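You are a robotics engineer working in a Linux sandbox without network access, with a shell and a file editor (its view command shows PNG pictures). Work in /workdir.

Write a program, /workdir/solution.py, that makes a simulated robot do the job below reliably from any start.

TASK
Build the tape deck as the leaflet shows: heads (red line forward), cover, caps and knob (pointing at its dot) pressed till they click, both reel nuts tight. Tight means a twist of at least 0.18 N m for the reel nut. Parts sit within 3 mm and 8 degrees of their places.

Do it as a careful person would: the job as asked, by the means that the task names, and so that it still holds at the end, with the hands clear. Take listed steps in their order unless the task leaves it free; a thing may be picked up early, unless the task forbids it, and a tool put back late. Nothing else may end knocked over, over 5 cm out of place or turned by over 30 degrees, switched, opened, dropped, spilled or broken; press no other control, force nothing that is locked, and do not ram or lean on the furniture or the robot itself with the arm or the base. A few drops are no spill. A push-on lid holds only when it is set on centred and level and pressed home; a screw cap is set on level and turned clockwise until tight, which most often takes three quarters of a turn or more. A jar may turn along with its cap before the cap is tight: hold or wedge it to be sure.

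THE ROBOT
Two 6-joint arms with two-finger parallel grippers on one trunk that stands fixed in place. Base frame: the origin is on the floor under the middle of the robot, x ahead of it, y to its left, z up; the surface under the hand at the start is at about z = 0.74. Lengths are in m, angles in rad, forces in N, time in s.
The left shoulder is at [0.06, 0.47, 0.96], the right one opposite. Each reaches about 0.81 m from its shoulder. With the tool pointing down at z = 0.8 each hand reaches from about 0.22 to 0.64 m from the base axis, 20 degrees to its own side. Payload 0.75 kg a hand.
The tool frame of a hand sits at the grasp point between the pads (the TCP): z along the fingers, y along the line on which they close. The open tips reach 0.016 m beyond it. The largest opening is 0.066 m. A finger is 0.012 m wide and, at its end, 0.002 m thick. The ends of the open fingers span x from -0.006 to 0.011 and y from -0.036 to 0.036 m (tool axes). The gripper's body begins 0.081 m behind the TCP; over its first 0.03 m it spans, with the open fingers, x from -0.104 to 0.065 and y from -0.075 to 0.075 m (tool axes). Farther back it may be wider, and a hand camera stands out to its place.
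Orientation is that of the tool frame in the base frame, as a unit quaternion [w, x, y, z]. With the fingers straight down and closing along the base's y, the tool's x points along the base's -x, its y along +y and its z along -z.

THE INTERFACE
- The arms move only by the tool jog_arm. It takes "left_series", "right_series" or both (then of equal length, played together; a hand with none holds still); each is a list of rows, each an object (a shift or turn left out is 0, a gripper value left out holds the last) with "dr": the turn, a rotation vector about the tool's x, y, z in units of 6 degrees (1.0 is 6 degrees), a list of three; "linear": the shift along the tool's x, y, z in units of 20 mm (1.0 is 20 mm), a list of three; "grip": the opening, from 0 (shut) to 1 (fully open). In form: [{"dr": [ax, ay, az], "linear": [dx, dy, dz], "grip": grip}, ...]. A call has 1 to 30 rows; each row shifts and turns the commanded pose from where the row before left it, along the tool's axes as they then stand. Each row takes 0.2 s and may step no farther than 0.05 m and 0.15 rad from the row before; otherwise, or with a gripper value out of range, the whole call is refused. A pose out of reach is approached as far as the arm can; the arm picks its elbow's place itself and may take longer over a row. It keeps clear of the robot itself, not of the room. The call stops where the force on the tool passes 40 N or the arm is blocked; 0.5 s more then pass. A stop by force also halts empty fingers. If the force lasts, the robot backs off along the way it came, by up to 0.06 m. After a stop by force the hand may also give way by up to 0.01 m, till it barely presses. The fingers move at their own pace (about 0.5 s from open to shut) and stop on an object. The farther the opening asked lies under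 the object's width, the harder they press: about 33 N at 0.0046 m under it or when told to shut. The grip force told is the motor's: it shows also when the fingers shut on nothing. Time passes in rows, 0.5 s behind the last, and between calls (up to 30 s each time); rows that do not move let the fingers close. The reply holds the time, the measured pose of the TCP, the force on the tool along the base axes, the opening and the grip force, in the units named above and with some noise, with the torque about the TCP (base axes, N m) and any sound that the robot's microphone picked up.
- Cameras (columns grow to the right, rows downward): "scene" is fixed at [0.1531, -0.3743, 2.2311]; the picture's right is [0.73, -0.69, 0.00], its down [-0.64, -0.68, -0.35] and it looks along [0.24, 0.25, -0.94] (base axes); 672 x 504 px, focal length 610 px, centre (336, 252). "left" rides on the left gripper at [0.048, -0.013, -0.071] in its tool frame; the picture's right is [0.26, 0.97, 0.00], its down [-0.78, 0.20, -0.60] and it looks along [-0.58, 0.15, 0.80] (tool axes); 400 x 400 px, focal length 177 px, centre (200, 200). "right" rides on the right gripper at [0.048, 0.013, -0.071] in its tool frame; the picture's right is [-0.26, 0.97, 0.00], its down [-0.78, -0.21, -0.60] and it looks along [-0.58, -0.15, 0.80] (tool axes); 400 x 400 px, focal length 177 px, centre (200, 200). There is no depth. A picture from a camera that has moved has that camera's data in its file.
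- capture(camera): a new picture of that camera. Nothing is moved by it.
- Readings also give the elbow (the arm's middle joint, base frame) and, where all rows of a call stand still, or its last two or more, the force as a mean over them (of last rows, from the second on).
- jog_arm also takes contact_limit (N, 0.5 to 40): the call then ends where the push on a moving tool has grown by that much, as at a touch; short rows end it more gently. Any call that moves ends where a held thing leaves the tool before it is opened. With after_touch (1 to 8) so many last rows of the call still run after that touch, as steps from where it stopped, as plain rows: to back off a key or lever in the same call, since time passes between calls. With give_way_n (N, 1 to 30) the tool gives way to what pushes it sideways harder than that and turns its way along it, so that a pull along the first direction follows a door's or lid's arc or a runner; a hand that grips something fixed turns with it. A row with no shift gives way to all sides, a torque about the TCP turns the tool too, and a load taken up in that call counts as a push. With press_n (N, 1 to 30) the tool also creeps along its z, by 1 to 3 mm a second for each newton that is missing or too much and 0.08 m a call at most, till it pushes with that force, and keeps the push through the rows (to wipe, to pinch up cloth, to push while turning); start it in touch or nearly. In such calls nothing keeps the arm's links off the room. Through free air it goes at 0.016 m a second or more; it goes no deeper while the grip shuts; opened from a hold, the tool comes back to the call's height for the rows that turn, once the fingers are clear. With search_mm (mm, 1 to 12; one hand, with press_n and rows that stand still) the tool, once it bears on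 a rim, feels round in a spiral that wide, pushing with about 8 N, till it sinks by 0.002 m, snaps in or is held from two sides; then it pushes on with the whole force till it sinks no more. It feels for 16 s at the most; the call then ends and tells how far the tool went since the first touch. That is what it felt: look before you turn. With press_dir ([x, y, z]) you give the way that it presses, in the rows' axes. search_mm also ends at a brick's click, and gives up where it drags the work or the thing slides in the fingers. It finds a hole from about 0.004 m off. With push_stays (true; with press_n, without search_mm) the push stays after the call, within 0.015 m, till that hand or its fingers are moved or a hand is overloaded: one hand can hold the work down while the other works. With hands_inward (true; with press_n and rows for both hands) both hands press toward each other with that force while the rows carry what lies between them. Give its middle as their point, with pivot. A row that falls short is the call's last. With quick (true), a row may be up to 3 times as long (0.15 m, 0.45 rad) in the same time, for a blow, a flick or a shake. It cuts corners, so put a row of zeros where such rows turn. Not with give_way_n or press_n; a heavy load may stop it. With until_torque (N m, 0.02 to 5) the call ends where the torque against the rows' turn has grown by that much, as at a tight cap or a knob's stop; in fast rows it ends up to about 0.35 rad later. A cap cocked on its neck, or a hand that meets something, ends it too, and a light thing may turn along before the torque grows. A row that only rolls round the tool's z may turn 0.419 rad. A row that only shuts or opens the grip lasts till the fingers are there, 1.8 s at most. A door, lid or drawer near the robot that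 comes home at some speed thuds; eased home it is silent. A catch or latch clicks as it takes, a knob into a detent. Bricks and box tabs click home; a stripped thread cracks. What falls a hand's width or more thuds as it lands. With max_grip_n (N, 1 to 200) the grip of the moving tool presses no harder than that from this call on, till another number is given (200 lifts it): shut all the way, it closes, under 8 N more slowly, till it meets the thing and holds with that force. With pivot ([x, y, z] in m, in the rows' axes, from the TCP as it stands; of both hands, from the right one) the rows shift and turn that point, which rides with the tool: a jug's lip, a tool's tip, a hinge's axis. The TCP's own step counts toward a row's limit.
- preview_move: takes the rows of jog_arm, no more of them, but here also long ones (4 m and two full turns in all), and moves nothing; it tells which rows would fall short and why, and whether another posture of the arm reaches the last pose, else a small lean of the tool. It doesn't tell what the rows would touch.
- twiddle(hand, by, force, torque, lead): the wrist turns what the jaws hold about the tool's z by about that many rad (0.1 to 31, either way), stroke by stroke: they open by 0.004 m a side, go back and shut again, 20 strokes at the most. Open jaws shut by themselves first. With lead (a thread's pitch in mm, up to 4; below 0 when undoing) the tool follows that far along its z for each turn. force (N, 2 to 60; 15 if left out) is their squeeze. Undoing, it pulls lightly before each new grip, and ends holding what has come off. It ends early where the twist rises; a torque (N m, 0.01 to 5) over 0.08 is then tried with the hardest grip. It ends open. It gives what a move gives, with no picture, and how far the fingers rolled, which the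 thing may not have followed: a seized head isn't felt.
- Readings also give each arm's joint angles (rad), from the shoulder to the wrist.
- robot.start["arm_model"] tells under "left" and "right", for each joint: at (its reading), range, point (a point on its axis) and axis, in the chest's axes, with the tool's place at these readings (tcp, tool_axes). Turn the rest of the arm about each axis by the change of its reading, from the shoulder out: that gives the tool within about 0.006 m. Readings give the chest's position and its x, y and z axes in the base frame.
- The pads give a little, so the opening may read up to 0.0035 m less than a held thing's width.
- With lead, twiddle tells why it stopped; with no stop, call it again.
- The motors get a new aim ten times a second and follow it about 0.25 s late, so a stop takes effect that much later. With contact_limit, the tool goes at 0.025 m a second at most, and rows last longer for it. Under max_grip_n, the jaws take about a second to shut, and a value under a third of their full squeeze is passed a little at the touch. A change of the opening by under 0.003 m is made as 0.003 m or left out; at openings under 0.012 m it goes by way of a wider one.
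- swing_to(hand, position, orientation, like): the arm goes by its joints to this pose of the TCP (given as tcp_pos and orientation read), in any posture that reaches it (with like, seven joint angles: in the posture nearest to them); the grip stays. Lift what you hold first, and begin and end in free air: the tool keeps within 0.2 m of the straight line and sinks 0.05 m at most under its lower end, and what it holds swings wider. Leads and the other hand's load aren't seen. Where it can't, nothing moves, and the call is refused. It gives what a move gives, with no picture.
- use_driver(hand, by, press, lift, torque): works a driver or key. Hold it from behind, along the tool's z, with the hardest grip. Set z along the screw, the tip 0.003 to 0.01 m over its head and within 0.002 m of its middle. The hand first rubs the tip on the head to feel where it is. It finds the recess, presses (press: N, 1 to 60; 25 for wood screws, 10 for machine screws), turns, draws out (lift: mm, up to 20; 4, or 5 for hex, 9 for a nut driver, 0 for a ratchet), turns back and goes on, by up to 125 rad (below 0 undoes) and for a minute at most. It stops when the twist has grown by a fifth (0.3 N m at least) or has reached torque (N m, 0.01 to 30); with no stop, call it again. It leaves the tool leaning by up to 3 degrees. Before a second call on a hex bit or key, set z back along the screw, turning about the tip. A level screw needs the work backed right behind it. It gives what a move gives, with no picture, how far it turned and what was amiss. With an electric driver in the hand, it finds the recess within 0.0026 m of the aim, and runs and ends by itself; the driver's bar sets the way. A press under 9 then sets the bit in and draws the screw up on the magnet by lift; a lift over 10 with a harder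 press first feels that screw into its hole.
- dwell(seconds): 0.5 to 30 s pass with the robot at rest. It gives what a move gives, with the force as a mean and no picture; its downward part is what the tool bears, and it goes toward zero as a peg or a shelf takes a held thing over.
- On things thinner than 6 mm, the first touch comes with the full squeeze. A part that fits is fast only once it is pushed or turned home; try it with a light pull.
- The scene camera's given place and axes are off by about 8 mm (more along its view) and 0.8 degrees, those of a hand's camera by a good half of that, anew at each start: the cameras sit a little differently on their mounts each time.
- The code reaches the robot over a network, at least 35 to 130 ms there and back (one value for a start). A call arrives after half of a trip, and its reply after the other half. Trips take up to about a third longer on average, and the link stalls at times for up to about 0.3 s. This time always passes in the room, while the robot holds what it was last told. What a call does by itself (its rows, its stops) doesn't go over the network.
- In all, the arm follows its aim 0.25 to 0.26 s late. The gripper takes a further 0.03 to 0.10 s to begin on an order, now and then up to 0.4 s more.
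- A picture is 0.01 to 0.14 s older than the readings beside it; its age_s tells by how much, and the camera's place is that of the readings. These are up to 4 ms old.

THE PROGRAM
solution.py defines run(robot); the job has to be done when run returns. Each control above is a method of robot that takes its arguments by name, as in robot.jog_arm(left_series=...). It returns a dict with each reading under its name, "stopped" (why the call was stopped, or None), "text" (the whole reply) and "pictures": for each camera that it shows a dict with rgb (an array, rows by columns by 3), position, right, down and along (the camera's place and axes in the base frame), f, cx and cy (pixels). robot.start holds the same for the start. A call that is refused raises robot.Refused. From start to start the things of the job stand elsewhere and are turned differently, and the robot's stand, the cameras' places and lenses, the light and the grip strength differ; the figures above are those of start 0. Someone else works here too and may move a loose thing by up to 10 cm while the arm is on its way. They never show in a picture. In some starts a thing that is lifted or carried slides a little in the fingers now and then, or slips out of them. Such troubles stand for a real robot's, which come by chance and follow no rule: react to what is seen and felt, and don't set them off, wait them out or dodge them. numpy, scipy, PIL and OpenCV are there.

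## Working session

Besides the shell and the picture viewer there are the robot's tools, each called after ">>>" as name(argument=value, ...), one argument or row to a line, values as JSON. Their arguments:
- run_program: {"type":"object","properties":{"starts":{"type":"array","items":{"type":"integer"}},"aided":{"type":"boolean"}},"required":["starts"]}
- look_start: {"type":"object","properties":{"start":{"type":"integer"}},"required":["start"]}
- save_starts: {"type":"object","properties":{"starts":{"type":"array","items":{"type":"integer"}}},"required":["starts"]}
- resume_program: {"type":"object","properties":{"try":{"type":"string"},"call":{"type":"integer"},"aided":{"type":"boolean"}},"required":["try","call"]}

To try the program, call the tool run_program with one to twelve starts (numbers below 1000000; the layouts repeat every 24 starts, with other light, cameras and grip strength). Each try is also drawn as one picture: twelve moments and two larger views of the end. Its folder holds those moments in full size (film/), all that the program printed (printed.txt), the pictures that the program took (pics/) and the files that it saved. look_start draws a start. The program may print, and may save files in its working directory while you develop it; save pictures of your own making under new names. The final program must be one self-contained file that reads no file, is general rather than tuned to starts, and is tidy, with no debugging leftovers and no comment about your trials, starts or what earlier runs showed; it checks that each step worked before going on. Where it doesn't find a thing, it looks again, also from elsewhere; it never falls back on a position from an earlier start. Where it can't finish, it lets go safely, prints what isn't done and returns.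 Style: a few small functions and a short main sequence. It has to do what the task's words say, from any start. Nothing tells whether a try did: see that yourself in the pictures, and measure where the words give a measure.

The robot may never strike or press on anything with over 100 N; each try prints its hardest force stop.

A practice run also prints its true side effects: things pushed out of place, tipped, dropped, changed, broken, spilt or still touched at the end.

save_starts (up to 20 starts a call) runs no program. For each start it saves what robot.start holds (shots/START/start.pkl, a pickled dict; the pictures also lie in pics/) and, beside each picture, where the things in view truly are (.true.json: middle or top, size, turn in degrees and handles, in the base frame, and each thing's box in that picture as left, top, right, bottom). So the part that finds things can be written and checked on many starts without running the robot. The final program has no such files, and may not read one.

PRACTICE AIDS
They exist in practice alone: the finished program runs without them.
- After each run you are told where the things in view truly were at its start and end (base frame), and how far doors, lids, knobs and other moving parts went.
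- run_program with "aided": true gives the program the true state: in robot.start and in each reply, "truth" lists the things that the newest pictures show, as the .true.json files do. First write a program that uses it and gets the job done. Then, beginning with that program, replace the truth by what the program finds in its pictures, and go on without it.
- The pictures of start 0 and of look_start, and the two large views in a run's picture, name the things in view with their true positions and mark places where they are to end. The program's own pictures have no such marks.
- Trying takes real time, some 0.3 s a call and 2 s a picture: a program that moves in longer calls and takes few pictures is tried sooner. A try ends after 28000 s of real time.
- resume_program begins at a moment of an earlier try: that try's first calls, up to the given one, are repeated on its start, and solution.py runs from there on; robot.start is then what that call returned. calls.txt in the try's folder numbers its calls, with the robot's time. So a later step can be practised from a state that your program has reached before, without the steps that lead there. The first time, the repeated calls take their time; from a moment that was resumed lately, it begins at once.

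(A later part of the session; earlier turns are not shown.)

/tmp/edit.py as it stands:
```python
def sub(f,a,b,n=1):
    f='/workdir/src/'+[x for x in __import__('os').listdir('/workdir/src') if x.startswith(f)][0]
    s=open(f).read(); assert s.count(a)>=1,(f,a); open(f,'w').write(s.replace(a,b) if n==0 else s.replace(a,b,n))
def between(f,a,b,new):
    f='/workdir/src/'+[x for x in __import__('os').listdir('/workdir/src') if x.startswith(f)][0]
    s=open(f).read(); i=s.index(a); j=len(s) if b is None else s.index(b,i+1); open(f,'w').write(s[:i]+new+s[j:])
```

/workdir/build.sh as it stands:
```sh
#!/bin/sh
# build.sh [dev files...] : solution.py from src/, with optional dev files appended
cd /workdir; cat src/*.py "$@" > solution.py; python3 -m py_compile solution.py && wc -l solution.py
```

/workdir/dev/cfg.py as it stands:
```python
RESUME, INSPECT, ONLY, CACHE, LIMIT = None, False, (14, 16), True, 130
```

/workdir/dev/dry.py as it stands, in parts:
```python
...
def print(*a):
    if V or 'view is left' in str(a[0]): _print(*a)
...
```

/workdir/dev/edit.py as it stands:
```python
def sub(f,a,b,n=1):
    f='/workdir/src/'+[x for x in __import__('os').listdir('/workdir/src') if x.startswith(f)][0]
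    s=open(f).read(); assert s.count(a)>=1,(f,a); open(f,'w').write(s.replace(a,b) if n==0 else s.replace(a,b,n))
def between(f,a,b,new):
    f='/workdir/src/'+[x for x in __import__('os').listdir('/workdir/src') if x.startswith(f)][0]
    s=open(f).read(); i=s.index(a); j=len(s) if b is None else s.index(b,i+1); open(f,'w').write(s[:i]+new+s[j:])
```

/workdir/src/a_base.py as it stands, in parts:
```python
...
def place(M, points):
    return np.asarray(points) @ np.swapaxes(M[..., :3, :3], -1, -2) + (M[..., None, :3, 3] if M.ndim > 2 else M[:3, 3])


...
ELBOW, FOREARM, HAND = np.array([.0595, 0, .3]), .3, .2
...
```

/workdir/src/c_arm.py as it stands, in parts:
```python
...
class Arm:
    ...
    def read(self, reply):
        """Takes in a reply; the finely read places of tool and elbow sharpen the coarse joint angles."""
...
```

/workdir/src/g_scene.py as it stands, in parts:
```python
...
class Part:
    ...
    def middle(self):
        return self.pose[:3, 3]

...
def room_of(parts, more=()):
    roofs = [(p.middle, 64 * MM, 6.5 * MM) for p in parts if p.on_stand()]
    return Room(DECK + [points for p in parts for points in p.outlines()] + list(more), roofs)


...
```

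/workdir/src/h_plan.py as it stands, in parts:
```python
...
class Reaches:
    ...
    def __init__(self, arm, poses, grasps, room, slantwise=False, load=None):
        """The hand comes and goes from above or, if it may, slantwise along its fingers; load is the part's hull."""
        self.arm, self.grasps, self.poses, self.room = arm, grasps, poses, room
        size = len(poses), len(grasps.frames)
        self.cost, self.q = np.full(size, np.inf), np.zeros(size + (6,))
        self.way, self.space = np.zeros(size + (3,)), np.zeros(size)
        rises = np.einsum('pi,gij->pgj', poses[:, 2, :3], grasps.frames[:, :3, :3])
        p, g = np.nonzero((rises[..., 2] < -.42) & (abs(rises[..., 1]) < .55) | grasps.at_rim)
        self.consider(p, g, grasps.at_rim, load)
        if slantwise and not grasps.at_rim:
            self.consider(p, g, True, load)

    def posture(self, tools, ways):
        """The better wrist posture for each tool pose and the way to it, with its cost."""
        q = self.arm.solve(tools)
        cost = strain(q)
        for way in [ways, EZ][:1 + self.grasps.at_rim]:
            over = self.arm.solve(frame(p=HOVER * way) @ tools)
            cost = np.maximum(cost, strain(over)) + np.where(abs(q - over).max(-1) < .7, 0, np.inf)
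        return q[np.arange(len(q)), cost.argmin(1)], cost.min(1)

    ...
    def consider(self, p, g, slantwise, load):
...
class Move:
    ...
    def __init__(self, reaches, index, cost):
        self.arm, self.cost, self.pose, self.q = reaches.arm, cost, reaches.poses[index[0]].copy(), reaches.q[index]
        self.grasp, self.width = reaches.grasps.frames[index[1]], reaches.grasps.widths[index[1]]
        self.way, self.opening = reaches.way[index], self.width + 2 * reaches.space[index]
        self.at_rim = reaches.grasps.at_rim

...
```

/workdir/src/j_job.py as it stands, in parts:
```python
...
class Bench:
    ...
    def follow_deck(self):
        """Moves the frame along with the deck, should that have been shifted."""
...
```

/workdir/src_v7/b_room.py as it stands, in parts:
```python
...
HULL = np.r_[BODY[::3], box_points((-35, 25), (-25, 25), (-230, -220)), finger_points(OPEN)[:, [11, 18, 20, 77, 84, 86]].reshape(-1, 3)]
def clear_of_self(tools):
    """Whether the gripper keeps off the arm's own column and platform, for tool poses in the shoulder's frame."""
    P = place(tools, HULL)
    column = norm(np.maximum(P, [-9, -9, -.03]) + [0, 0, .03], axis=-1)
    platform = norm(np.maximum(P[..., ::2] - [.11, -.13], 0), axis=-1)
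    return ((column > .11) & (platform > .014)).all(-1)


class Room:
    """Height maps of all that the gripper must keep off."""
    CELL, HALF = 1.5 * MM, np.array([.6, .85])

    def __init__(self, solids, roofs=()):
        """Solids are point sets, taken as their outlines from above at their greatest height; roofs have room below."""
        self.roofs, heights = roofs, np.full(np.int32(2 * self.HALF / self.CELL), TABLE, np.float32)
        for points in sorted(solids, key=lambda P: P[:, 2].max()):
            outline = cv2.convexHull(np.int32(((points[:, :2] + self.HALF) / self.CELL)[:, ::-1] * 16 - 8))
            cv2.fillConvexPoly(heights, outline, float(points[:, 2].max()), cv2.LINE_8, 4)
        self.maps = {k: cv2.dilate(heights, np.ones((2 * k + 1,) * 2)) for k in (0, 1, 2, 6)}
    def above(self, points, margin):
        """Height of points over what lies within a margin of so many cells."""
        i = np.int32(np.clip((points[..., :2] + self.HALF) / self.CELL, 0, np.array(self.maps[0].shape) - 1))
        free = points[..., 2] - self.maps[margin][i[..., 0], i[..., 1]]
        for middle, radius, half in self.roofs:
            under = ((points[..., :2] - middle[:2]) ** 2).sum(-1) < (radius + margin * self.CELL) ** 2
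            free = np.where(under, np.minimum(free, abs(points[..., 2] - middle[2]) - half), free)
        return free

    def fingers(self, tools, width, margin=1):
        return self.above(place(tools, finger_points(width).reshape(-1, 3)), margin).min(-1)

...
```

```bash
cd /workdir && cat > /tmp/e6.py <<'E'
exec(open('/workdir/dev/edit.py').read())
between('h_',"        self.cost, self.q = np.full(size, np.inf)","    def posture(",'''        self.cost, self.q = np.full(size, np.inf), np.zeros(size + (6,), np.float32)
        self.way, self.space = np.zeros(size + (3,), np.float32), np.zeros(size)
        steep = (poses[:, 2, :3] @ grasps.frames[:, :3, 2].T < -.42) & (abs(poses[:, 2, :3] @ grasps.frames[:, :3, 1].T) < .55)
        wrists = grasps.frames[:, :3, 3] - HAND * grasps.frames[:, :3, 2]
        near = np.array([norm(place(pose, wrists) - arm.cal[:3], axis=1) < norm(ELBOW) + FOREARM + .01 for pose in poses])
        options = np.argwhere(near & (steep | grasps.at_rim))
        for batch in np.array_split(options, len(options) // 1000 + 1):
            for slanted_way in [True] if grasps.at_rim else [False, True][:1 + slantwise]:
                self.consider(*batch.T, slanted_way, load)

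''')
sub('h_','''reaches.poses[index[0]].copy(), reaches.q[index]''','''reaches.poses[index[0]].copy(), np.float64(reaches.q[index])''')
E
python3 /tmp/e6.py; export OMP_NUM_THREADS=1 OPENBLAS_NUM_THREADS=1; (python3 dev/dry.py 71 | cut -c1-200) & (python3 -m cProfile -o /tmp/prof dev/dry.py 63 | cut -c1-200); wait; python3 -c "
import pstats; pstats.Stats('/tmp/prof').sort_stats('cumtime').print_stats(28)" | tail -32 | cut -c1-130
```

```text
71 94s  | eras l0[8]>0_ r30[3]>59 | reco l40[5]>50_ r9[0]>9 | play l49[4]>49 | cove l40[3]>40 | knob l7[5]>7_ r37[2]>52 | spac l15[1]>15 | spac r0[0]>0 | spac l0[3]>0_ r0[0]>0 | guid DRAGr22[28  7] r2
peak MB 194
63 136s  | eras l10[5]>9_ r59[2]>29 | reco l10[5]>10_ r49[2]>40 | play l0[6]>0_ r49[2]>40 | cove l20[0]>19 | knob l19[8]>22_ l30[5]>59_ l7[0]>7 | spac l0[0]>0 | spac l0[3]>0_ r0[0]>0 | spac l37[2]>37 
peak MB 199

   ncalls  tottime  percall  cumtime  percall filename:lineno(function)
    397/1    0.006    0.000  136.010  136.010 {built-in method builtins.exec}
        1    0.000    0.000  136.010  136.010 dev/dry.py:1(<module>)
       20    0.008    0.000  135.517    6.776 /workdir/src/j_job.py:430(do_step)
       26    0.002    0.000  127.043    4.886 /workdir/src/j_job.py:354(carry)
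      278    0.161    0.001  124.383    0.447 /workdir/src/h_plan.py:78(__init__)
     1524    0.641    0.000  123.789    0.081 /workdir/src/h_plan.py:116(consider)
       26    0.002    0.000  115.263    4.433 /workdir/src/h_plan.py:214(first_move)
        6    0.051    0.008  109.990   18.332 /workdir/src/h_plan.py:199(add_stops)
     2424    0.806    0.000   91.750    0.038 /workdir/src/h_plan.py:101(leeway)
    30660   44.355    0.001   85.675    0.003 /workdir/src/b_room.py:54(above)
    22555    0.108    0.000   73.583    0.003 /workdir/src/b_room.py:63(fingers)
   163328   43.636    0.000   43.636    0.000 {method 'reduce' of 'numpy.ufunc' objects}
     5587    0.025    0.000   39.708    0.007 /workdir/src/b_room.py:69(clearance)
    65741    0.076    0.000   33.338    0.001 {method 'sum' of 'numpy.ndarray' objects}
     3190    0.783    0.000   26.447    0.008 /workdir/src/c_arm.py:66(solve)
     7111    0.035    0.000   26.385    0.004 /workdir/src/b_room.py:66(body)
     1524    0.167    0.000   24.095    0.016 /workdir/src/h_plan.py:92(posture)
     3409    6.243    0.002   19.138    0.006 /workdir/src/b_room.py:34(clear_of_self)
    54705   13.038    0.000   13.183    0.000 /workdir/src/a_base.py:55(place)
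       78    0.003    0.000    9.897    0.127 /workdir/src/h_plan.py:194(to_goal)
       26    0.001    0.000    9.320    0.358 /workdir/src/h_plan.py:185(__init__)
       48    0.004    0.000    7.816    0.163 /workdir/src/j_job.py:32(look)
    51043    0.049    0.000    7.425    0.000 {method 'clip' of 'numpy.ndarray' objects}
```

```bash
cd /workdir && cat > /tmp/e7.py <<'E'
exec(open('/workdir/dev/edit.py').read())
between('b_',"        i = np.int32(np.clip((points","    def fingers(",'''        x, y, z = (np.float32(points[..., k]) for k in range(3))
        heights = self.maps[margin]
        i, j = (np.clip(np.int32((a + np.float32(half)) / self.CELL), 0, n - 1) for a, half, n in zip((x, y), self.HALF, heights.shape))
        free = z - heights.take(i * heights.shape[1] + j)
        for (a, b, level), radius, half in self.roofs:
            under = (x - a) ** 2 + (y - b) ** 2 < (radius + margin * self.CELL) ** 2
            free[under] = np.minimum(free[under], abs(z[under] - level) - half)
        return free

''')
sub('g_','roofs = [(p.middle, 64','roofs = [(p.middle.tolist(), 64')
between('b_',"    P = place(tools, HULL)","\n\nclass Room",'''    x, y, z = np.moveaxis(place(tools, HULL), -1, 0)
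    column = x ** 2 + y ** 2 + np.maximum(z + .03, 0) ** 2
    platform = np.maximum(x - .11, 0) ** 2 + np.maximum(z + .13, 0) ** 2
    return ((column > .11 ** 2) & (platform > .014 ** 2)).all(-1)
''')
E
python3 /tmp/e7.py; git diff 2>/dev/null | head -0; export OMP_NUM_THREADS=1 OPENBLAS_NUM_THREADS=1; (python3 dev/dry.py 71 | cut -c1-200) & (python3 dev/dry.py 63 | cut -c1-200); wait; sed -n '/^def clear_of_self/,/^class Room/p' src_v7/b_room.py
```

```text
71 26s  | eras l0[8]>0_ r30[3]>59 | reco l40[5]>50_ r9[0]>9 | play l49[4]>49 | cove l40[3]>40 | knob l7[5]>7_ r37[2]>52 | spac l15[1]>15 | spac r0[0]>0 | spac l0[3]>0_ r0[0]>0 | guid DRAGr22[28  7] r2
peak MB 187
63 35s  | eras l10[5]>9_ r59[2]>29 | reco l10[5]>10_ r49[2]>40 | play l20[7]>20_ r49[2]>40 | cove l20[0]>19 | knob l19[8]>22_ l30[5]>59_ l7[0]>7 | spac l0[0]>0 | spac l0[3]>0_ r0[0]>0 | spac l37[2]>37
peak MB 191
def clear_of_self(tools):
    """Whether the gripper keeps off the arm's own column and platform, for tool poses in the shoulder's frame."""
    P = place(tools, HULL)
    column = norm(np.maximum(P, [-9, -9, -.03]) + [0, 0, .03], axis=-1)
    platform = norm(np.maximum(P[..., ::2] - [.11, -.13], 0), axis=-1)
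    return ((column > .11) & (platform > .014)).all(-1)


class Room:
```

```bash
cd /workdir && echo "RESUME, INSPECT, ONLY, CACHE, LIMIT, GO_ON = None, False, None, False, 450, True" > dev/cfg.py && ./build.sh dev/hooks.py dev/cfg.py dev/exp8.py
```

```text
1957 solution.py
```

>>> run_program(
  starts=[73,75,79,83,84,86,88,92,93],
)

```text
start 73: the program ran to its end; ended at 2961 s after 1462 calls; force stops 0; side effects: none; picture: runs/025_start73/film.png
truly, at the start (base frame, m): reel table middle [0.514, 0.316, 0.748], turned 149.0 degrees; full reel middle [0.651, 0.084, 0.782], turned -100.0 degrees; reel table middle [0.63, -0.673, 0.748], turned 99.0 degrees; empty reel middle [0.633, -0.529, 0.782], turned -44.0 degrees; roller spacer middle [0.548, 0.148, 0.745], turned 111.0 degrees; guide roller middle [0.322, -0.56, 0.747], turned -18.0 degrees; roller spacer middle [0.326, 0.082, 0.745], turned -132.0 degrees; guide roller middle [0.32, -0.363, 0.747], turned -38.0 degrees; pinch roller middle [0.566, -0.414, 0.747], turned -79.0 degrees; reel nut middle [0.395, -0.633, 0.755], turned -119.0 degrees; reel nut middle [0.501, -0.657, 0.754], turned 176.0 degrees; roller cap middle [0.413, -0.432, 0.758], turned 32.0 degrees; roller cap middle [0.348, -0.43, 0.746], turned -135.0 degrees; roller cap middle [0.369, -0.511, 0.746], turned 91.0 degrees; erase head middle [0.495, 0.052, 0.758], turned -90.0 degrees; record head middle [0.644, 0.196, 0.75], turned 37.0 degrees
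truly, at the end (base frame, m): full reel middle [0.583, -0.12, 0.837], turned -89.0 degrees; reel table middle [0.583, -0.28, 0.823], turned 41.0 degrees; empty reel middle [0.583, -0.28, 0.837], turned 64.0 degrees; guide roller middle [0.485, -0.338, 0.832], turned -83.0 degrees; guide roller middle [0.485, -0.062, 0.832], turned 83.0 degrees; pinch roller middle [0.433, -0.294, 0.832], turned 34.0 degrees; reel nut middle [0.583, -0.28, 0.852], turned -49.0 degrees; reel nut middle [0.583, -0.12, 0.852], turned 31.0 degrees; roller cap middle [0.485, -0.062, 0.847], turned -90.0 degrees; roller cap middle [0.485, -0.338, 0.847], turned -62.0 degrees; roller cap middle [0.433, -0.294, 0.847], turned 168.0 degrees; head cover middle [0.457, -0.188, 0.833], turned -90.0 degrees; speed knob middle [0.422, -0.075, 0.825], turned -89.0 degrees

start 75: the program ran to its end; ended at 3499 s after 1692 calls; force stops 1, the hardest at 40 N; side effects: none; picture: runs/025_start75/film.png
truly, at the start (base frame, m): reel table middle [0.673, 0.21, 0.748], turned 75.0 degrees; full reel middle [0.515, 0.185, 0.782], turned -115.0 degrees; reel table middle [0.617, -0.497, 0.748], turned 166.0 degrees; empty reel middle [0.501, -0.393, 0.782], turned -50.0 degrees; roller spacer middle [0.249, -0.044, 0.745], turned 59.0 degrees; guide roller middle [0.598, -0.195, 0.747], turned -178.0 degrees; roller spacer middle [0.577, 0.33, 0.745], turned 148.0 degrees; guide roller middle [0.265, -0.489, 0.747], turned -5.0 degrees; roller spacer middle [0.267, 0.21, 0.745], turned -16.0 degrees; pinch roller middle [0.411, -0.324, 0.759], turned -116.0 degrees; reel nut middle [0.233, -0.438, 0.749], turned -175.0 degrees; reel nut middle [0.345, -0.559, 0.749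], turned -151.0 degrees; roller cap middle [0.246, -0.295, 0.746], turned 178.0 degrees; roller cap middle [0.306, -0.368, 0.758], turned -115.0 degrees; roller cap middle [0.234, -0.373, 0.746], turned 1.0 degrees; erase head middle [0.439, 0.191, 0.75], turned 33.0 degrees
truly, at the end (base frame, m): reel table middle [0.48, -0.031, 0.823], turned 41.0 degrees; full reel middle [0.48, -0.03, 0.837], turned -107.0 degrees; reel table middle [0.471, -0.19, 0.823], turned 142.0 degrees; empty reel middle [0.471, -0.19, 0.837], turned -116.0 degrees; roller spacer middle [0.386, 0.033, 0.82], turned -106.0 degrees; guide roller middle [0.386, 0.033, 0.832], turned 128.0 degrees; guide roller middle [0.383, -0.228, 0.827], turned -28.0 degrees; pinch roller middle [0.321, -0.195, 0.832], turned -110.0 degrees; reel nut middle [0.48, -0.031, 0.852], turned 154.0 degrees; reel nut middle [0.471, -0.19, 0.852], turned -164.0 degrees; roller cap middle [0.386, 0.033, 0.847], turned 91.0 degrees; roller cap middle [0.37, -0.242, 0.847], turned 5.0 degrees; roller cap middle [0.32, -0.195, 0.847], turned -158.0 degrees; head cover middle [0.351, -0.091, 0.833], turned -93.0 degrees; speed knob middle [0.322, 0.024, 0.825], turned -95.0 degrees
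FAILED 8 dev time limit
FAILED 9 dev time limit

start 79: the program ran to its end; ended at 2518 s after 1186 calls; force stops 0; side effects: none; picture: runs/025_start79/film.png
truly, at the start (base frame, m): reel table middle [0.521, 0.375, 0.748], turned 163.0 degrees; full reel middle [0.551, 0.236, 0.782], turned -112.0 degrees; reel table middle [0.657, -0.482, 0.748], turned -163.0 degrees; empty reel middle [0.559, -0.35, 0.782], turned -92.0 degrees; roller spacer middle [0.278, -0.028, 0.745], turned 59.0 degrees; guide roller middle [0.311, -0.407, 0.747], turned -58.0 degrees; roller spacer middle [0.304, 0.313, 0.745], turned 141.0 degrees; guide roller middle [0.306, -0.24, 0.747], turned 63.0 degrees; roller spacer middle [0.643, 0.187, 0.745], turned -86.0 degrees; pinch roller middle [0.507, -0.46, 0.747], turned -141.0 degrees; reel nut middle [0.386, -0.497, 0.749], turned -55.0 degrees; reel nut middle [0.428, -0.442, 0.761], turned -93.0 degrees; roller cap middle [0.35, -0.265, 0.758], turned 168.0 degrees; roller cap middle [0.266, -0.301, 0.746], turned -1.0 degrees; roller cap middle [0.401, -0.381, 0.758], turned 149.0 degrees; erase head middle [0.483, 0.236, 0.75], turned -99.0 degrees
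truly, at the end (base frame, m): full reel middle [0.533, 0.03, 0.837], turned -84.0 degrees; reel table middle [0.533, -0.13, 0.823], turned -170.0 degrees; empty reel middle [0.533, -0.13, 0.837], turned -138.0 degrees; guide roller middle [0.435, -0.188, 0.832], turned 47.0 degrees; guide roller middle [0.435, 0.088, 0.832], turned 20.0 degrees; pinch roller middle [0.383, -0.144, 0.832], turned -134.0 degrees; reel nut middle [0.533, -0.13, 0.852], turned -22.0 degrees; reel nut middle [0.533, 0.03, 0.852], turned 171.0 degrees; roller cap middle [0.435, 0.088, 0.847], turned -126.0 degrees; roller cap middle [0.383, -0.144, 0.847], turned 37.0 degrees; roller cap middle [0.435, -0.188, 0.847], turned 78.0 degrees; head cover middle [0.407, -0.038, 0.833], turned -90.0 degrees; speed knob middle [0.372, 0.075, 0.825], turned -89.0 degrees

start 83: the program ran to its end; ended at 2946 s after 1460 calls; force stops 1, the hardest at 40 N; side effects: none; picture: runs/025_start83/film.png
truly, at the start (base frame, m): reel table middle [0.628, 0.335, 0.748], turned 29.0 degrees; full reel middle [0.626, 0.08, 0.782], turned -111.0 degrees; reel table middle [0.659, -0.709, 0.748], turned 23.0 degrees; empty reel middle [0.619, -0.486, 0.782], turned -64.0 degrees; roller spacer middle [0.569, 0.188, 0.745], turned 166.0 degrees; guide roller middle [0.694, -0.564, 0.747], turned 33.0 degrees; roller spacer middle [0.47, 0.273, 0.745], turned 152.0 degrees; guide roller middle [0.686, -0.439, 0.747], turned 101.0 degrees; roller spacer middle [0.327, -0.022, 0.745], turned 153.0 degrees; pinch roller middle [0.539, -0.607, 0.755], turned 29.0 degrees; reel nut middle [0.363, -0.619, 0.749], turned -152.0 degrees; reel nut middle [0.441, -0.684, 0.749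], turned -81.0 degrees; roller cap middle [0.338, -0.349, 0.746], turned 44.0 degrees; roller cap middle [0.427, -0.487, 0.758], turned 71.0 degrees; roller cap middle [0.363, -0.493, 0.746], turned 20.0 degrees; erase head middle [0.549, 0.006, 0.75], turned -134.0 degrees
truly, at the end (base frame, m): reel table middle [0.583, -0.12, 0.823], turned 72.0 degrees; full reel middle [0.583, -0.12, 0.837], turned -91.0 degrees; reel table middle [0.583, -0.28, 0.823], turned 4.0 degrees; empty reel middle [0.583, -0.28, 0.837], turned -68.0 degrees; guide roller middle [0.485, -0.338, 0.832], turned -12.0 degrees; guide roller middle [0.485, -0.062, 0.832], turned 41.0 degrees; roller spacer middle [0.485, -0.062, 0.82], turned -11.0 degrees; pinch roller middle [0.433, -0.294, 0.832], turned 26.0 degrees; reel nut middle [0.583, -0.12, 0.852], turned 78.0 degrees; reel nut middle [0.583, -0.28, 0.852], turned -162.0 degrees; roller cap middle [0.485, -0.062, 0.847], turned -31.0 degrees; roller cap middle [0.485, -0.338, 0.847], turned 102.0 degrees; roller cap middle [0.433, -0.294, 0.847], turned -49.0 degrees; head cover middle [0.457, -0.188, 0.833], turned -90.0 degrees; speed knob middle [0.422, -0.075, 0.825], turned -75.0 degrees

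start 84: the program ran to its end; ended at 3109 s after 1497 calls; force stops 0; side effects: none; picture: runs/025_start84/film.png
truly, at the start (base frame, m): reel table middle [0.735, 0.396, 0.748], turned 1.0 degrees; full reel middle [0.61, 0.234, 0.782], turned -101.0 degrees; reel table middle [0.672, -0.427, 0.748], turned 83.0 degrees; empty reel middle [0.633, -0.329, 0.782], turned -78.0 degrees; roller spacer middle [0.391, 0.384, 0.745], turned 40.0 degrees; roller spacer middle [0.536, 0.334, 0.745], turned -13.0 degrees; guide roller middle [0.383, -0.251, 0.747], turned -163.0 degrees; roller spacer middle [0.604, 0.387, 0.745], turned -125.0 degrees; pinch roller middle [0.375, -0.378, 0.753], turned 140.0 degrees; reel nut middle [0.419, -0.496, 0.749], turned 147.0 degrees; reel nut middle [0.524, -0.413, 0.749], turned 107.0 degrees; roller cap middle [0.343, -0.178, 0.746], turned -179.0 degrees; roller cap middle [0.322, -0.335, 0.746], turned 76.0 degrees; roller cap middle [0.435, -0.381, 0.758], turned 167.0 degrees; erase head middle [0.463, 0.216, 0.758], turned -73.0 degrees; record head middle [0.427, 0.331, 0.758], turned -73.0 degrees
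truly, at the end (base frame, m): full reel middle [0.584, 0.03, 0.837], turned -57.0 degrees; reel table middle [0.583, -0.13, 0.823], turned 23.0 degrees; empty reel middle [0.583, -0.13, 0.837], turned -20.0 degrees; guide roller middle [0.485, -0.188, 0.832], turned 88.0 degrees; guide roller middle [0.485, 0.088, 0.832], turned 110.0 degrees; pinch roller middle [0.434, -0.144, 0.832], turned -73.0 degrees; reel nut middle [0.583, -0.13, 0.852], turned -173.0 degrees; reel nut middle [0.583, 0.03, 0.852], turned 110.0 degrees; roller cap middle [0.485, 0.088, 0.847], turned 143.0 degrees; roller cap middle [0.433, -0.144, 0.847], turned 88.0 degrees; roller cap middle [0.485, -0.188, 0.847], turned 25.0 degrees; head cover middle [0.457, -0.038, 0.833], turned -90.0 degrees; speed knob middle [0.422, 0.075, 0.825], turned -94.0 degrees
FAILED 1 dev time limit

start 86: the program ran to its end; ended at 3000 s after 1432 calls; force stops 0; side effects: none; picture: runs/025_start86/film.png
truly, at the start (base frame, m): reel table middle [0.688, 0.336, 0.748], turned 55.0 degrees; full reel middle [0.523, 0.32, 0.782], turned -116.0 degrees; reel table middle [0.475, -0.472, 0.748], turned 90.0 degrees; empty reel middle [0.548, -0.288, 0.782], turned -69.0 degrees; roller spacer middle [0.615, 0.23, 0.745], turned 149.0 degrees; guide roller middle [0.609, -0.144, 0.747], turned 6.0 degrees; roller spacer middle [0.62, 0.109, 0.745], turned -125.0 degrees; guide roller middle [0.461, -0.367, 0.747], turned -30.0 degrees; roller spacer middle [0.377, 0.286, 0.747], turned 83.0 degrees; pinch roller middle [0.417, -0.478, 0.747], turned -6.0 degrees; reel nut middle [0.261, -0.446, 0.749], turned -118.0 degrees; reel nut middle [0.379, -0.431, 0.754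], turned 30.0 degrees; roller cap middle [0.229, -0.133, 0.746], turned 155.0 degrees; roller cap middle [0.236, -0.293, 0.746], turned -66.0 degrees; roller cap middle [0.23, -0.357, 0.746], turned -14.0 degrees; erase head middle [0.432, 0.237, 0.75], turned 89.0 degrees
truly, at the end (base frame, m): full reel middle [0.483, 0.08, 0.837], turned -114.0 degrees; reel table middle [0.483, -0.08, 0.823], turned -168.0 degrees; empty reel middle [0.483, -0.08, 0.837], turned -38.0 degrees; guide roller middle [0.385, 0.138, 0.832], turned 19.0 degrees; guide roller middle [0.385, -0.138, 0.832], turned 158.0 degrees; pinch roller middle [0.333, -0.094, 0.832], turned 156.0 degrees; reel nut middle [0.483, -0.08, 0.852], turned 90.0 degrees; reel nut middle [0.483, 0.08, 0.852], turned 118.0 degrees; roller cap middle [0.385, 0.138, 0.847], turned -10.0 degrees; roller cap middle [0.385, -0.138, 0.847], turned -96.0 degrees; roller cap middle [0.333, -0.094, 0.847], turned 59.0 degrees; head cover middle [0.357, 0.012, 0.833], turned -90.0 degrees; speed knob middle [0.322, 0.125, 0.825], turned -91.0 degrees
FAILED 1 dev time limit

start 88: the program ran to its end; ended at 3744 s after 1842 calls; force stops 0; side effects: none; picture: runs/025_start88/film.png
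truly, at the start (base frame, m): reel table middle [0.631, 0.295, 0.748], turned -91.0 degrees; full reel middle [0.564, 0.186, 0.782], turned -102.0 degrees; reel table middle [0.715, -0.494, 0.748], turned -112.0 degrees; empty reel middle [0.544, -0.457, 0.782], turned -83.0 degrees; roller spacer middle [0.711, 0.212, 0.745], turned -9.0 degrees; guide roller middle [0.648, -0.207, 0.747], turned -26.0 degrees; roller spacer middle [0.422, 0.198, 0.757], turned 145.0 degrees; guide roller middle [0.33, -0.402, 0.753], turned 22.0 degrees; roller spacer middle [0.266, 0.18, 0.745], turned 175.0 degrees; pinch roller middle [0.509, -0.639, 0.747], turned 112.0 degrees; reel nut middle [0.396, -0.599, 0.754], turned -10.0 degrees; reel nut middle [0.498, -0.537, 0.749], turned -77.0 degrees; roller cap middle [0.303, -0.362, 0.746], turned 4.0 degrees; roller cap middle [0.278, -0.486, 0.746], turned 116.0 degrees; roller cap middle [0.319, -0.466, 0.746], turned 4.0 degrees; erase head middle [0.619, 0.086, 0.75], turned 80.0 degrees
truly, at the end (base frame, m): reel table middle [0.533, -0.073, 0.823], turned -85.0 degrees; full reel middle [0.532, -0.073, 0.837], turned -92.0 degrees; reel table middle [0.529, -0.233, 0.823], turned 161.0 degrees; empty reel middle [0.529, -0.233, 0.837], turned 146.0 degrees; guide roller middle [0.435, -0.013, 0.832], turned 21.0 degrees; roller spacer middle [0.435, -0.013, 0.82], turned -168.0 degrees; guide roller middle [0.43, -0.289, 0.832], turned 110.0 degrees; pinch roller middle [0.379, -0.245, 0.832], turned 65.0 degrees; reel nut middle [0.529, -0.233, 0.852], turned 15.0 degrees; reel nut middle [0.532, -0.073, 0.852], turned -87.0 degrees; roller cap middle [0.435, -0.013, 0.847], turned -166.0 degrees; roller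 cap middle [0.379, -0.244, 0.847], turned 142.0 degrees; roller cap middle [0.43, -0.289, 0.847], turned 44.0 degrees; head cover middle [0.405, -0.139, 0.833], turned -91.0 degrees; speed knob middle [0.372, -0.025, 0.825], turned -92.0 degrees
FAILED 1 dev time limit
FAILED 9 dev time limit

start 92: the program ran to its end; ended at 2914 s after 1400 calls; force stops 0; side effects: none; picture: runs/025_start92/film.png
truly, at the start (base frame, m): reel table middle [0.531, 0.272, 0.748], turned -78.0 degrees; full reel middle [0.682, 0.094, 0.782], turned -108.0 degrees; reel table middle [0.65, -0.669, 0.748], turned -169.0 degrees; empty reel middle [0.615, -0.487, 0.782], turned -70.0 degrees; roller spacer middle [0.368, 0.099, 0.745], turned 157.0 degrees; guide roller middle [0.659, -0.412, 0.747], turned 28.0 degrees; roller spacer middle [0.552, 0.332, 0.745], turned -42.0 degrees; guide roller middle [0.576, -0.694, 0.747], turned 154.0 degrees; roller spacer middle [0.608, 0.302, 0.745], turned 6.0 degrees; pinch roller middle [0.486, -0.664, 0.747], turned 121.0 degrees; reel nut middle [0.38, -0.605, 0.761], turned -116.0 degrees; reel nut middle [0.543, -0.589, 0.749], turned 179.0 degrees; roller cap middle [0.441, -0.434, 0.758], turned 154.0 degrees; roller cap middle [0.4, -0.474, 0.758], turned -89.0 degrees; roller cap middle [0.374, -0.539, 0.758], turned -136.0 degrees; erase head middle [0.482, 0.046, 0.758], turned -88.0 degrees
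truly, at the end (base frame, m): reel table middle [0.583, -0.12, 0.823], turned 44.0 degrees; full reel middle [0.583, -0.12, 0.837], turned -65.0 degrees; reel table middle [0.583, -0.28, 0.823], turned 139.0 degrees; empty reel middle [0.583, -0.28, 0.837], turned 159.0 degrees; roller spacer middle [0.485, -0.062, 0.82], turned 58.0 degrees; guide roller middle [0.485, -0.062, 0.832], turned 132.0 degrees; guide roller middle [0.485, -0.338, 0.832], turned 67.0 degrees; pinch roller middle [0.433, -0.294, 0.832], turned -87.0 degrees; reel nut middle [0.583, -0.28, 0.852], turned -134.0 degrees; reel nut middle [0.583, -0.12, 0.852], turned 129.0 degrees; roller cap middle [0.485, -0.062, 0.847], turned 145.0 degrees; roller cap middle [0.485, -0.338, 0.847], turned 59.0 degrees; roller cap middle [0.433, -0.294, 0.847], turned 83.0 degrees; head cover middle [0.457, -0.188, 0.833], turned 90.0 degrees; speed knob middle [0.422, -0.075, 0.825], turned -84.0 degrees
FAILED 3 dev time limit

start 93: the program ran to its end; ended at 2728 s after 1343 calls; force stops 0; side effects: none; picture: runs/025_start93/film.png
truly, at the start (base frame, m): reel table middle [0.62, 0.36, 0.748], turned 134.0 degrees; full reel middle [0.616, 0.18, 0.782], turned -84.0 degrees; reel table middle [0.65, -0.593, 0.748], turned 24.0 degrees; empty reel middle [0.682, -0.398, 0.782], turned -40.0 degrees; roller spacer middle [0.56, 0.288, 0.745], turned -21.0 degrees; guide roller middle [0.658, -0.53, 0.747], turned 87.0 degrees; roller spacer middle [0.352, 0.215, 0.745], turned -160.0 degrees; guide roller middle [0.536, -0.498, 0.747], turned -135.0 degrees; roller spacer middle [0.359, 0.358, 0.745], turned -140.0 degrees; pinch roller middle [0.431, -0.517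, 0.759], turned -7.0 degrees; reel nut middle [0.422, -0.571, 0.749], turned -17.0 degrees; reel nut middle [0.477, -0.496, 0.761], turned -92.0 degrees; roller cap middle [0.355, -0.368, 0.746], turned 63.0 degrees; roller cap middle [0.419, -0.343, 0.758], turned -109.0 degrees; roller cap middle [0.349, -0.312, 0.746], turned -25.0 degrees; erase head middle [0.526, 0.105, 0.75], turned 91.0 degrees
truly, at the end (base frame, m): reel table middle [0.583, -0.021, 0.823], turned 146.0 degrees; full reel middle [0.583, -0.02, 0.837], turned -58.0 degrees; reel table middle [0.583, -0.18, 0.823], turned 10.0 degrees; empty reel middle [0.583, -0.181, 0.837], turned -45.0 degrees; guide roller middle [0.485, -0.238, 0.832], turned -3.0 degrees; roller spacer middle [0.485, 0.038, 0.82], turned -159.0 degrees; guide roller middle [0.485, 0.038, 0.832], turned -175.0 degrees; roller spacer middle [0.433, -0.194, 0.82], turned 159.0 degrees; pinch roller middle [0.433, -0.194, 0.832], turned 99.0 degrees; reel nut middle [0.621, -0.191, 0.829], turned 64.0 degrees; reel nut middle [0.583, -0.02, 0.852], turned 3.0 degrees; roller cap middle [0.433, -0.194, 0.847], turned -65.0 degrees; roller cap middle [0.485, -0.238, 0.847], turned 14.0 degrees; roller cap middle [0.485, 0.038, 0.847], turned 56.0 degrees; erase head middle [0.457, -0.051, 0.831], turned -90.0 degrees; play head middle [0.457, -0.125, 0.832], turned -90.0 degrees
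FAILED 19 the reel nut does not go home
```

```bash
cd /workdir && ls runs/025_start73 && cat > dev/sum.py <<'E'
import sys,glob,re
for d in sorted(glob.glob('/workdir/runs/%03d_start*'%int(sys.argv[1])),key=lambda d:int(d.split('start')[-1])):
    if sys.argv[2:] and d.split('start')[-1] not in sys.argv[2:]: continue
    steps=[]; 
    for l in open(d+'/dev.txt'):
        m=re.match(r'\s*(\d+)\s+(\d+) (.*)',l)
        if not m: print(l.rstrip()[:200]); continue
        t,x=int(m[2]),m[3]
        if x.startswith('====='): steps.append([x.split()[1],t,[],t]); continue
        if not steps: steps.append(['S',0,[],0])
        e=steps[-1][2]; steps[-1][3]=t
        if x.startswith('TROUBLE'): e.append('!'+x[8:38])
        elif x.startswith('FAILED'): e.append('FAILED')
        elif x.startswith('drag'): e.append('drag')
        elif x.startswith('seek'): e.append('seek')
        elif x.startswith('move'): e.append('m')
        elif x.startswith('pushed'): e.append('push')
        elif x.startswith('stroke'): e.append('t')
        elif 'SLID' in x: e.append('slid')
        elif 'view is left' in x: e.append('noview')
    print(d.split('start')[-1],'|'.join(' %s:%ds %s '%(s[0],s[3]-s[1],' '.join(s[2])) for s in steps if s[2] not in(['m'],['m','m'],['m','t']) or s[3]-s[1]>(420 if s[0] in('18','19') else 190)))
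E
python3 dev/sum.py 25
```

```text
after0.pkl
after1.pkl
after10.pkl
after11.pkl
after12.pkl
after13.pkl
after14.pkl
after15.pkl
after16.pkl
after17.pkl
after18.pkl
after19.pkl
after2.pkl
after3.pkl
after4.pkl
after5.pkl
after6.pkl
after7.pkl
after8.pkl
after9.pkl
calls.txt
dev.txt
film
film.png
jog.txt
meta.pkl
pics
printed.txt
solution.py
stock.pkl
73  0:187s m m push push | 1:218s m m m push | 2:155s m m push | 3:139s m m push | 18:721s m seek m m t seek m m t 
75  0:287s seek seek m m | 7:75s m slid | 8:453s drag seek drag seek drag seek drag seek m seek noview FAILED | 9:452s m seek seek seek seek FAILED | 10:262s m seek m !it has slipped out of the fing seek m | 18:423s m m t 
79  2:142s m push push | 3:123s m push | 18:464s m !it has slipped out of the fing seek m m t 
83  2:118s m slid m | 3:266s m m m slid push m slid | 4:418s noview m m m slid !it does not go in m m | 8:110s drag m | 19:419s m m t 
84  1:451s m !it has slipped out of the fing seek m slid !it has slipped out of the fing push m slid m m push FAILED | 3:113s m push | 10:330s seek seek seek m | 14:55s m slid | 18:537s m m t | 19:439s m m t 
86  1:451s drag m m push push push push m push push push FAILED | 2:202s m m m !it is no longer where it was m !it is no longer where it was m | 3:115s m push | 6:117s drag m slid | 12:129s m !it has slipped out of the fing seek m | 13:145s m !it has slipped out of the fing seek m | 15:94s seek m 
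88  0:265s drag drag drag m m | 1:451s m slid slid m push push push push m push push push push m push push FAILED | 2:197s m m slid m | 3:145s m m push | 8:173s drag seek drag m | 9:450s m seek seek seek seek seek FAILED | 10:193s m !it does not go in m | 12:55s m slid | 14:146s m !it has slipped out of the fing m !it has slipped out of the fing m | 17:129s m !the fingers did not close on i m | 19:482s m m slid m t 
92  2:141s m slid m | 3:451s m !it has slipped out of the fing seek m m push push push push m push push push FAILED | 8:122s drag m | 9:58s m slid | 14:153s m !it has slipped out of the fing seek m 
93  2:165s m m push | 3:105s m push | 7:161s seek m m | 18:434s m t !the right hand has met somethi t | 19:627s m seek seek seek seek !it is hemmed in !it is hemmed in !it is hemmed in !it is hemmed in !it is hemmed in !it is hemmed in !it is hemmed in !it is hemmed in !it is hemmed in !it is hemmed in !it is hemmed in !it is hemmed in !it is hemmed in !it is hemmed in !it is hemmed in !it is hemmed in !it is hemmed in !it is hemmed in !it is hemmed in FAILED 
```

```bash
cd /workdir && cat > dev/st.sh <<'E'
#!/bin/sh
# st.sh run start step [grep -v pattern]
awk -v s="$3" '/=====/{on=($4==s)} on' /workdir/runs/0$1_start$2/dev.txt | grep -vE "${4:-identify|lined up|at grasp}" | sed -E 's/ +/ /g; s/\[ /[/g; s/ \]/]/g; s/np\.//g' | cut -c1-${5:-150}
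E
chmod +x dev/st.sh; for a in "73 0" "73 2" "86 1" "88 1"; do echo "## $a"; dev/st.sh 25 $a "identify|lined up|at grasp|hover|gripped|inspected|set down"; done
```

```text
## 73 0
 64 97 ===== 0 erase head
 72 125 move left tool z [-0. -0.34 -0.94] x [-0. -0.94 0.34] way [0. 0. 1.] cost 3.1
 85 147 gauge 0.91 was 0.53 shift [-0.2 0.01 0.41] turn [0. -6.79 0.] w 21.0
 85 147 next False [-195. 160. -56.5] up [0. 0. 1.] tool z [-0. -0.34 -0.94] cost 2.9
 87 150 gauge 0.91 was 0.62 shift [-0.14 -0.01 0.4] turn [0. -6.71 0.] w 21.0
 106 188 move right tool z [0.17 0. -0.98] x [0.98 0.03 0.17] way [0. 0. 1.] cost 0.2
 115 200 gauge 0.77 was 0.63 shift [0.39 0.04 0.4] turn [-0. -1.43 0.] w 18.9
 115 200 next True [-68. 49. 21.5] up [0. 0. 1.] tool z [0.17 -0. -0.98] cost 0.5
 117 202 gauge 0.92 was 0.75 shift [0.4 -0.01 0.45] turn [-0. -0.99 0.] w 18.9
 122 218 searched False [-0.27 0.45 1.43] sank
 123 221 pressed False [-0.14 0.52 1.44]
 130 231 examined erase head [0.1 0.67 2.94 0. 0. -0.05] score 1.24
 136 245 pushed home False [2.62 -4.71 3.87 34.27 20.02 3.75]
 142 254 examined erase head [0.97 -0.35 2.48 0. 0. 1.46] score 1.25
 151 274 pushed home False [5.99 -5.46 4.82 27.78 40.6 3.52]
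 157 284 examined erase head [0.21 -1.14 1.03 0. 0. 0.18] score 1.24
## 73 2
 273 502 ===== 2 play head
 283 523 move left tool z [0. -0.17 -0.98] x [0. -0.98 0.17] way [0. 0. 1.] cost 2.9
 296 544 gauge 0.63 was 0.48 shift [0.48 -0.02 0.52] turn [0. -1.05 0.] w 21.0
 296 544 next False [-195. 160. -56.5] up [0. 0. 1.] tool z [-0. -0.17 -0.98] cost 2.8
 298 546 gauge 0.89 was 0.70 shift [0.64 -0. 0.35] turn [0. -0.53 -0.] w 21.0
 317 585 move right tool z [0. -0.17 -0.98] x [0.02 -0.98 0.17] way [0. 0. 1.] cost 0.2
 329 600 gauge 0.98 was 0.03 shift [-1.05 -0.01 -1.54] turn [0. -2.4 0.] w 21.0
 329 600 next True [-68. -25. 21.5] up [0. 0. 1.] tool z [-0. -0.17 -0.98] cost 0.5
 331 603 gauge 0.72 was 0.03 shift [-1.42 0. -0.86] turn [0. -0.03 -0.] w 21.0
 336 618 searched False [0.53 -1.86 1.06] sank
 337 621 pressed False [0.65 -2.09 1.23]
 344 630 examined play head [0.51 -0.08 2.29 0. 0. 1.92] score 1.21
 353 648 pushed home False [-4.83 3.6 3.26 -27.12 -10.74 -1.55]
 359 657 examined play head [1.27 -0.64 2.07 0. 0. 2.73] score 1.12
## 86 1
 130 257 ===== 1 record head
 139 276 drag left tool z [-0.04 -0.25 -0.97] x [-0.17 -0.95 0.26] at [0. 0. 10.] by [21.21 21.21 0.] cost 1.3
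 156 309 move left tool z [-0.13 -0.06 -0.99] x [-0.96 -0.25 0.14] way [0. 0. 1.] cost 7.5
 169 329 gauge 0.87 was 0.70 shift [-0.58 0. -0.77] turn [0. 1.59 0.] w 20.8
 169 329 next False [-115. 0. 10.] up [0. 1. 0.] tool z [-0.17 -0.03 -0.98] cost 5.2
 171 333 gauge 1.12 was 0.57 shift [-1.03 -0.01 -0.47] turn [-0. 0.02 0.] w 20.8
 188 365 move left tool z [0.84 0.19 -0.5] x [-0.49 -0.11 -0.87] way [0. 0. 1.] cost 2.5
 201 386 gauge 0.77 was 0.28 shift [-0.28 0. -0.68] turn [0. 6.25 0.] w 20.8
 201 386 next True [-68. 12. 21.5] up [0. 0. 1.] tool z [-0. -0.5 -0.87] cost 0.7
 203 390 gauge 0.79 was 0.33 shift [-0.16 0.02 -0.21] turn [0. 6.58 -0.] w 20.8
 208 414 searched False [-0.05 -0.57 1.02] None
 209 417 pressed False [0.09 -0.75 1.01]
 216 427 examined record head [0.63 0.92 2.35 0. 0. -2.21] score 0.96
 225 455 pushed home False [11.16 3.97 4.97 -27.69 69.32 2.26]
 231 470 examined record head [0.64 0.93 2.61 0. 0. 2.53] score 0.91
 238 486 pushed home False [6.2 7.99 4.6 -51.93 47.66 -2.96]
 244 496 examined record head [0.82 -0.04 1.69 0. 0. 1.21] score 0.99
 252 516 pushed home False [1.91 10.37 3.95 -53.88 25.39 -7.13]
 258 529 examined record head [1.62 -1.39 0.7 0. 0. -2.43] score 0.99
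 266 547 pushed home False [1.14 7.49 3.1 -37.69 17.09 -11.26]
 272 555 examined record head [0.7 0.2 1.33 0. 0. -0.1] score 0.98
 272 555 move left tool z [-0. -0. -1.] x [0. 1. -0.] way [0. 0. 1.] cost 1.0
 284 570 gauge 0.38 was 0.05 shift [-1.22 -0.02 0.4] turn [0. -6.37 0.] w 20.8
 284 570 next True [-68. 12. 20.] up [0. 0. 1.] tool z [-0. -0. -1.] cost 0.1
 286 571 gauge 0.39 was 0.09 shift [-1.15 0. 0.67] turn [-0. -5.09 0.] w 20.8
 289 584 searched False [0.25 0.42 0.76] sank
 290 587 pressed False [0.68 -0.46 -0.06]
 297 595 examined record head [0.71 -1.22 -0.16 0. 0. -3.15] score 0.91
 308 619 pushed home False [5.26 2.1 2.65 -10.98 34.67 2.4]
 315 634 examined record head [0.36 -0.95 -0.27 0. 0. -2.09] score 1.03
 324 655 pushed home False [7.73 2.6 2.7 -11.05 43.59 -3.91]
 331 669 examined record head [0.23 -0.61 0.03 0. 0. -3.69] score 0.96
 341 695 pushed home False [-6.32 -4.77 2.16 23.46 -34.52 -4.06]
 345 708 FAILED dev time limit
## 88 1
 190 367 ===== 1 record head
 200 390 move left tool z [-0.17 -0.04 -0.98] x [-0.95 -0.25 0.17] way [0. 0. 1.] cost 5.1
 210 406 gauge 1.23 was 0.81 shift [-0.7 -0.05 4.16] turn [0. -0.42 -0.] SLID w 20.9
 210 406 next False [-115. 150. 10.] up [0. -1. 0.] tool z [0.18 -0.03 -0.98] cost 5.0
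 212 412 gauge 0.77 was 0.62 shift [-0.31 -0. -0.25] turn [-0. -8.36 0.] SLID w 20.9
 212 412 next False [-115. 150. 10.] up [0. -1. 0.] tool z [0.32 -0.06 -0.95] cost 5.0
 214 413 gauge 0.75 was 0.67 shift [0.19 0.03 -0.6] turn [-0. -2.26 -0.] w 20.9
 233 448 move left tool z [0.64 -0.09 -0.77] x [0.76 -0.1 0.64] way [0. 0. 1.] cost 2.7
 247 471 gauge 1.28 was 1.06 shift [0.09 0.04 1.76] turn [-0. 6.02 -0.] w 20.9
 247 471 next True [-68. 12. 20.] up [0. 0. 1.] tool z [-0. -0.77 -0.64] cost 1.9
 249 476 gauge 0.95 was 0.84 shift [0.25 0.01 0.07] turn [-0. 0.67 -0.] w 20.9
 256 499 searched False [0.56 -0.59 0.29] sank
 257 502 pressed False [1.56 -3.2 -1.55]
 265 518 examined record head [1.01 -0.16 -0.86 0. 0. -0.29] score 0.86
 272 531 pushed home False [-1.39 -0.02 1.44 -15.84 -1.89 4.06]
 278 540 examined record head [1.06 0.24 -0.27 0. 0. -0.27] score 0.79
 286 556 pushed home False [5.46 -2.79 3.99 21.64 31.7 4.78]
 292 565 examined record head [0.49 -0.04 0.04 0. 0. 1.66] score 0.83
 298 579 pushed home False [1.04 -0.14 2.47 5.89 7.58 -2.57]
 304 588 examined record head [0.47 0.3 0.15 0. 0. 2.37] score 0.76
 310 599 pushed home False [-0.8 0.36 2.74 -2.77 -12.65 -7.12]
 316 606 examined record head [2.09 -0.06 0.96 0. 0. -0.17] score 0.80
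 316 606 move right tool z [-0. -0.17 -0.98] x [-0. -0.98 0.17] way [0. 0. 1.] cost 1.0
 327 620 gauge 0.68 was 0.51 shift [0.19 -0.02 0.26] turn [-0. -4.25 -0.] w 20.9
 327 620 next True [-68. 12. 20.] up [0. 0. 1.] tool z [-0. -0.17 -0.98] cost 0.1
 329 621 gauge 0.64 was 0.48 shift [0.17 -0. 0.44] turn [0. -4.56 0.] w 20.9
 333 632 searched False [0.91 0.11 2.4] sank
 334 635 pressed False [1.14 0.34 1.88]
 341 643 examined record head [1.82 0.62 0.97 0. 0. -1.52] score 0.82
 348 657 pushed home False [-1.73 0.43 3.23 -7.08 0.93 2.55]
 354 666 examined record head [1.66 0.71 1.28 0. 0. -1.32] score 0.80
 359 677 pushed home False [-0.45 0.86 3.82 -14.94 1.78 -7.67]
 365 686 examined record head [1.33 1.22 -0.26 0. 0. 0.06] score 0.80
 372 700 pushed home False [-1.08 1.76 2.24 -12.39 -0.47 0.94]
 378 709 examined record head [1.83 0.97 0.97 0. 0. -1.3] score 0.80
 387 724 pushed home False [-1.6 -0.49 3.5 2.55 -6.5 3.67]
 393 732 examined record head [1.83 0.51 0.41 0. 0. -0.86] score 0.77
 393 732 move right tool z [0. 0.17 -0.98] x [0.01 0.98 0.17] way [0. 0. 1.] cost 1.1
 402 746 gauge 0.44 was 0.30 shift [-0.09 -0.01 0.6] turn [0. -4.57 -0.] w 20.9
 402 746 next True [-68. 12. 20.] up [0. 0. 1.] tool z [0. 0.17 -0.98] cost 0.1
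 404 747 gauge 0.41 was 0.29 shift [-0.13 -0.02 0.42] turn [0. -3.77 -0.] w 20.9
 409 763 searched False [0.71 0.3 0.53] sank
 410 766 pressed False [0.93 0.39 0.33]
 417 778 examined record head [0.73 0.74 -0.17 0. 0. 0.12] score 0.83
 423 789 pushed home False [-1.07 0.68 2.33 -15.08 -5.53 3.59]
 429 798 examined record head [1.77 0.56 1.57 0. 0. -2.26] score 0.79
 435 810 pushed home False [-0.11 -1.93 4.28 13.9 4.7 2.86]
 440 818 FAILED dev time limit
```

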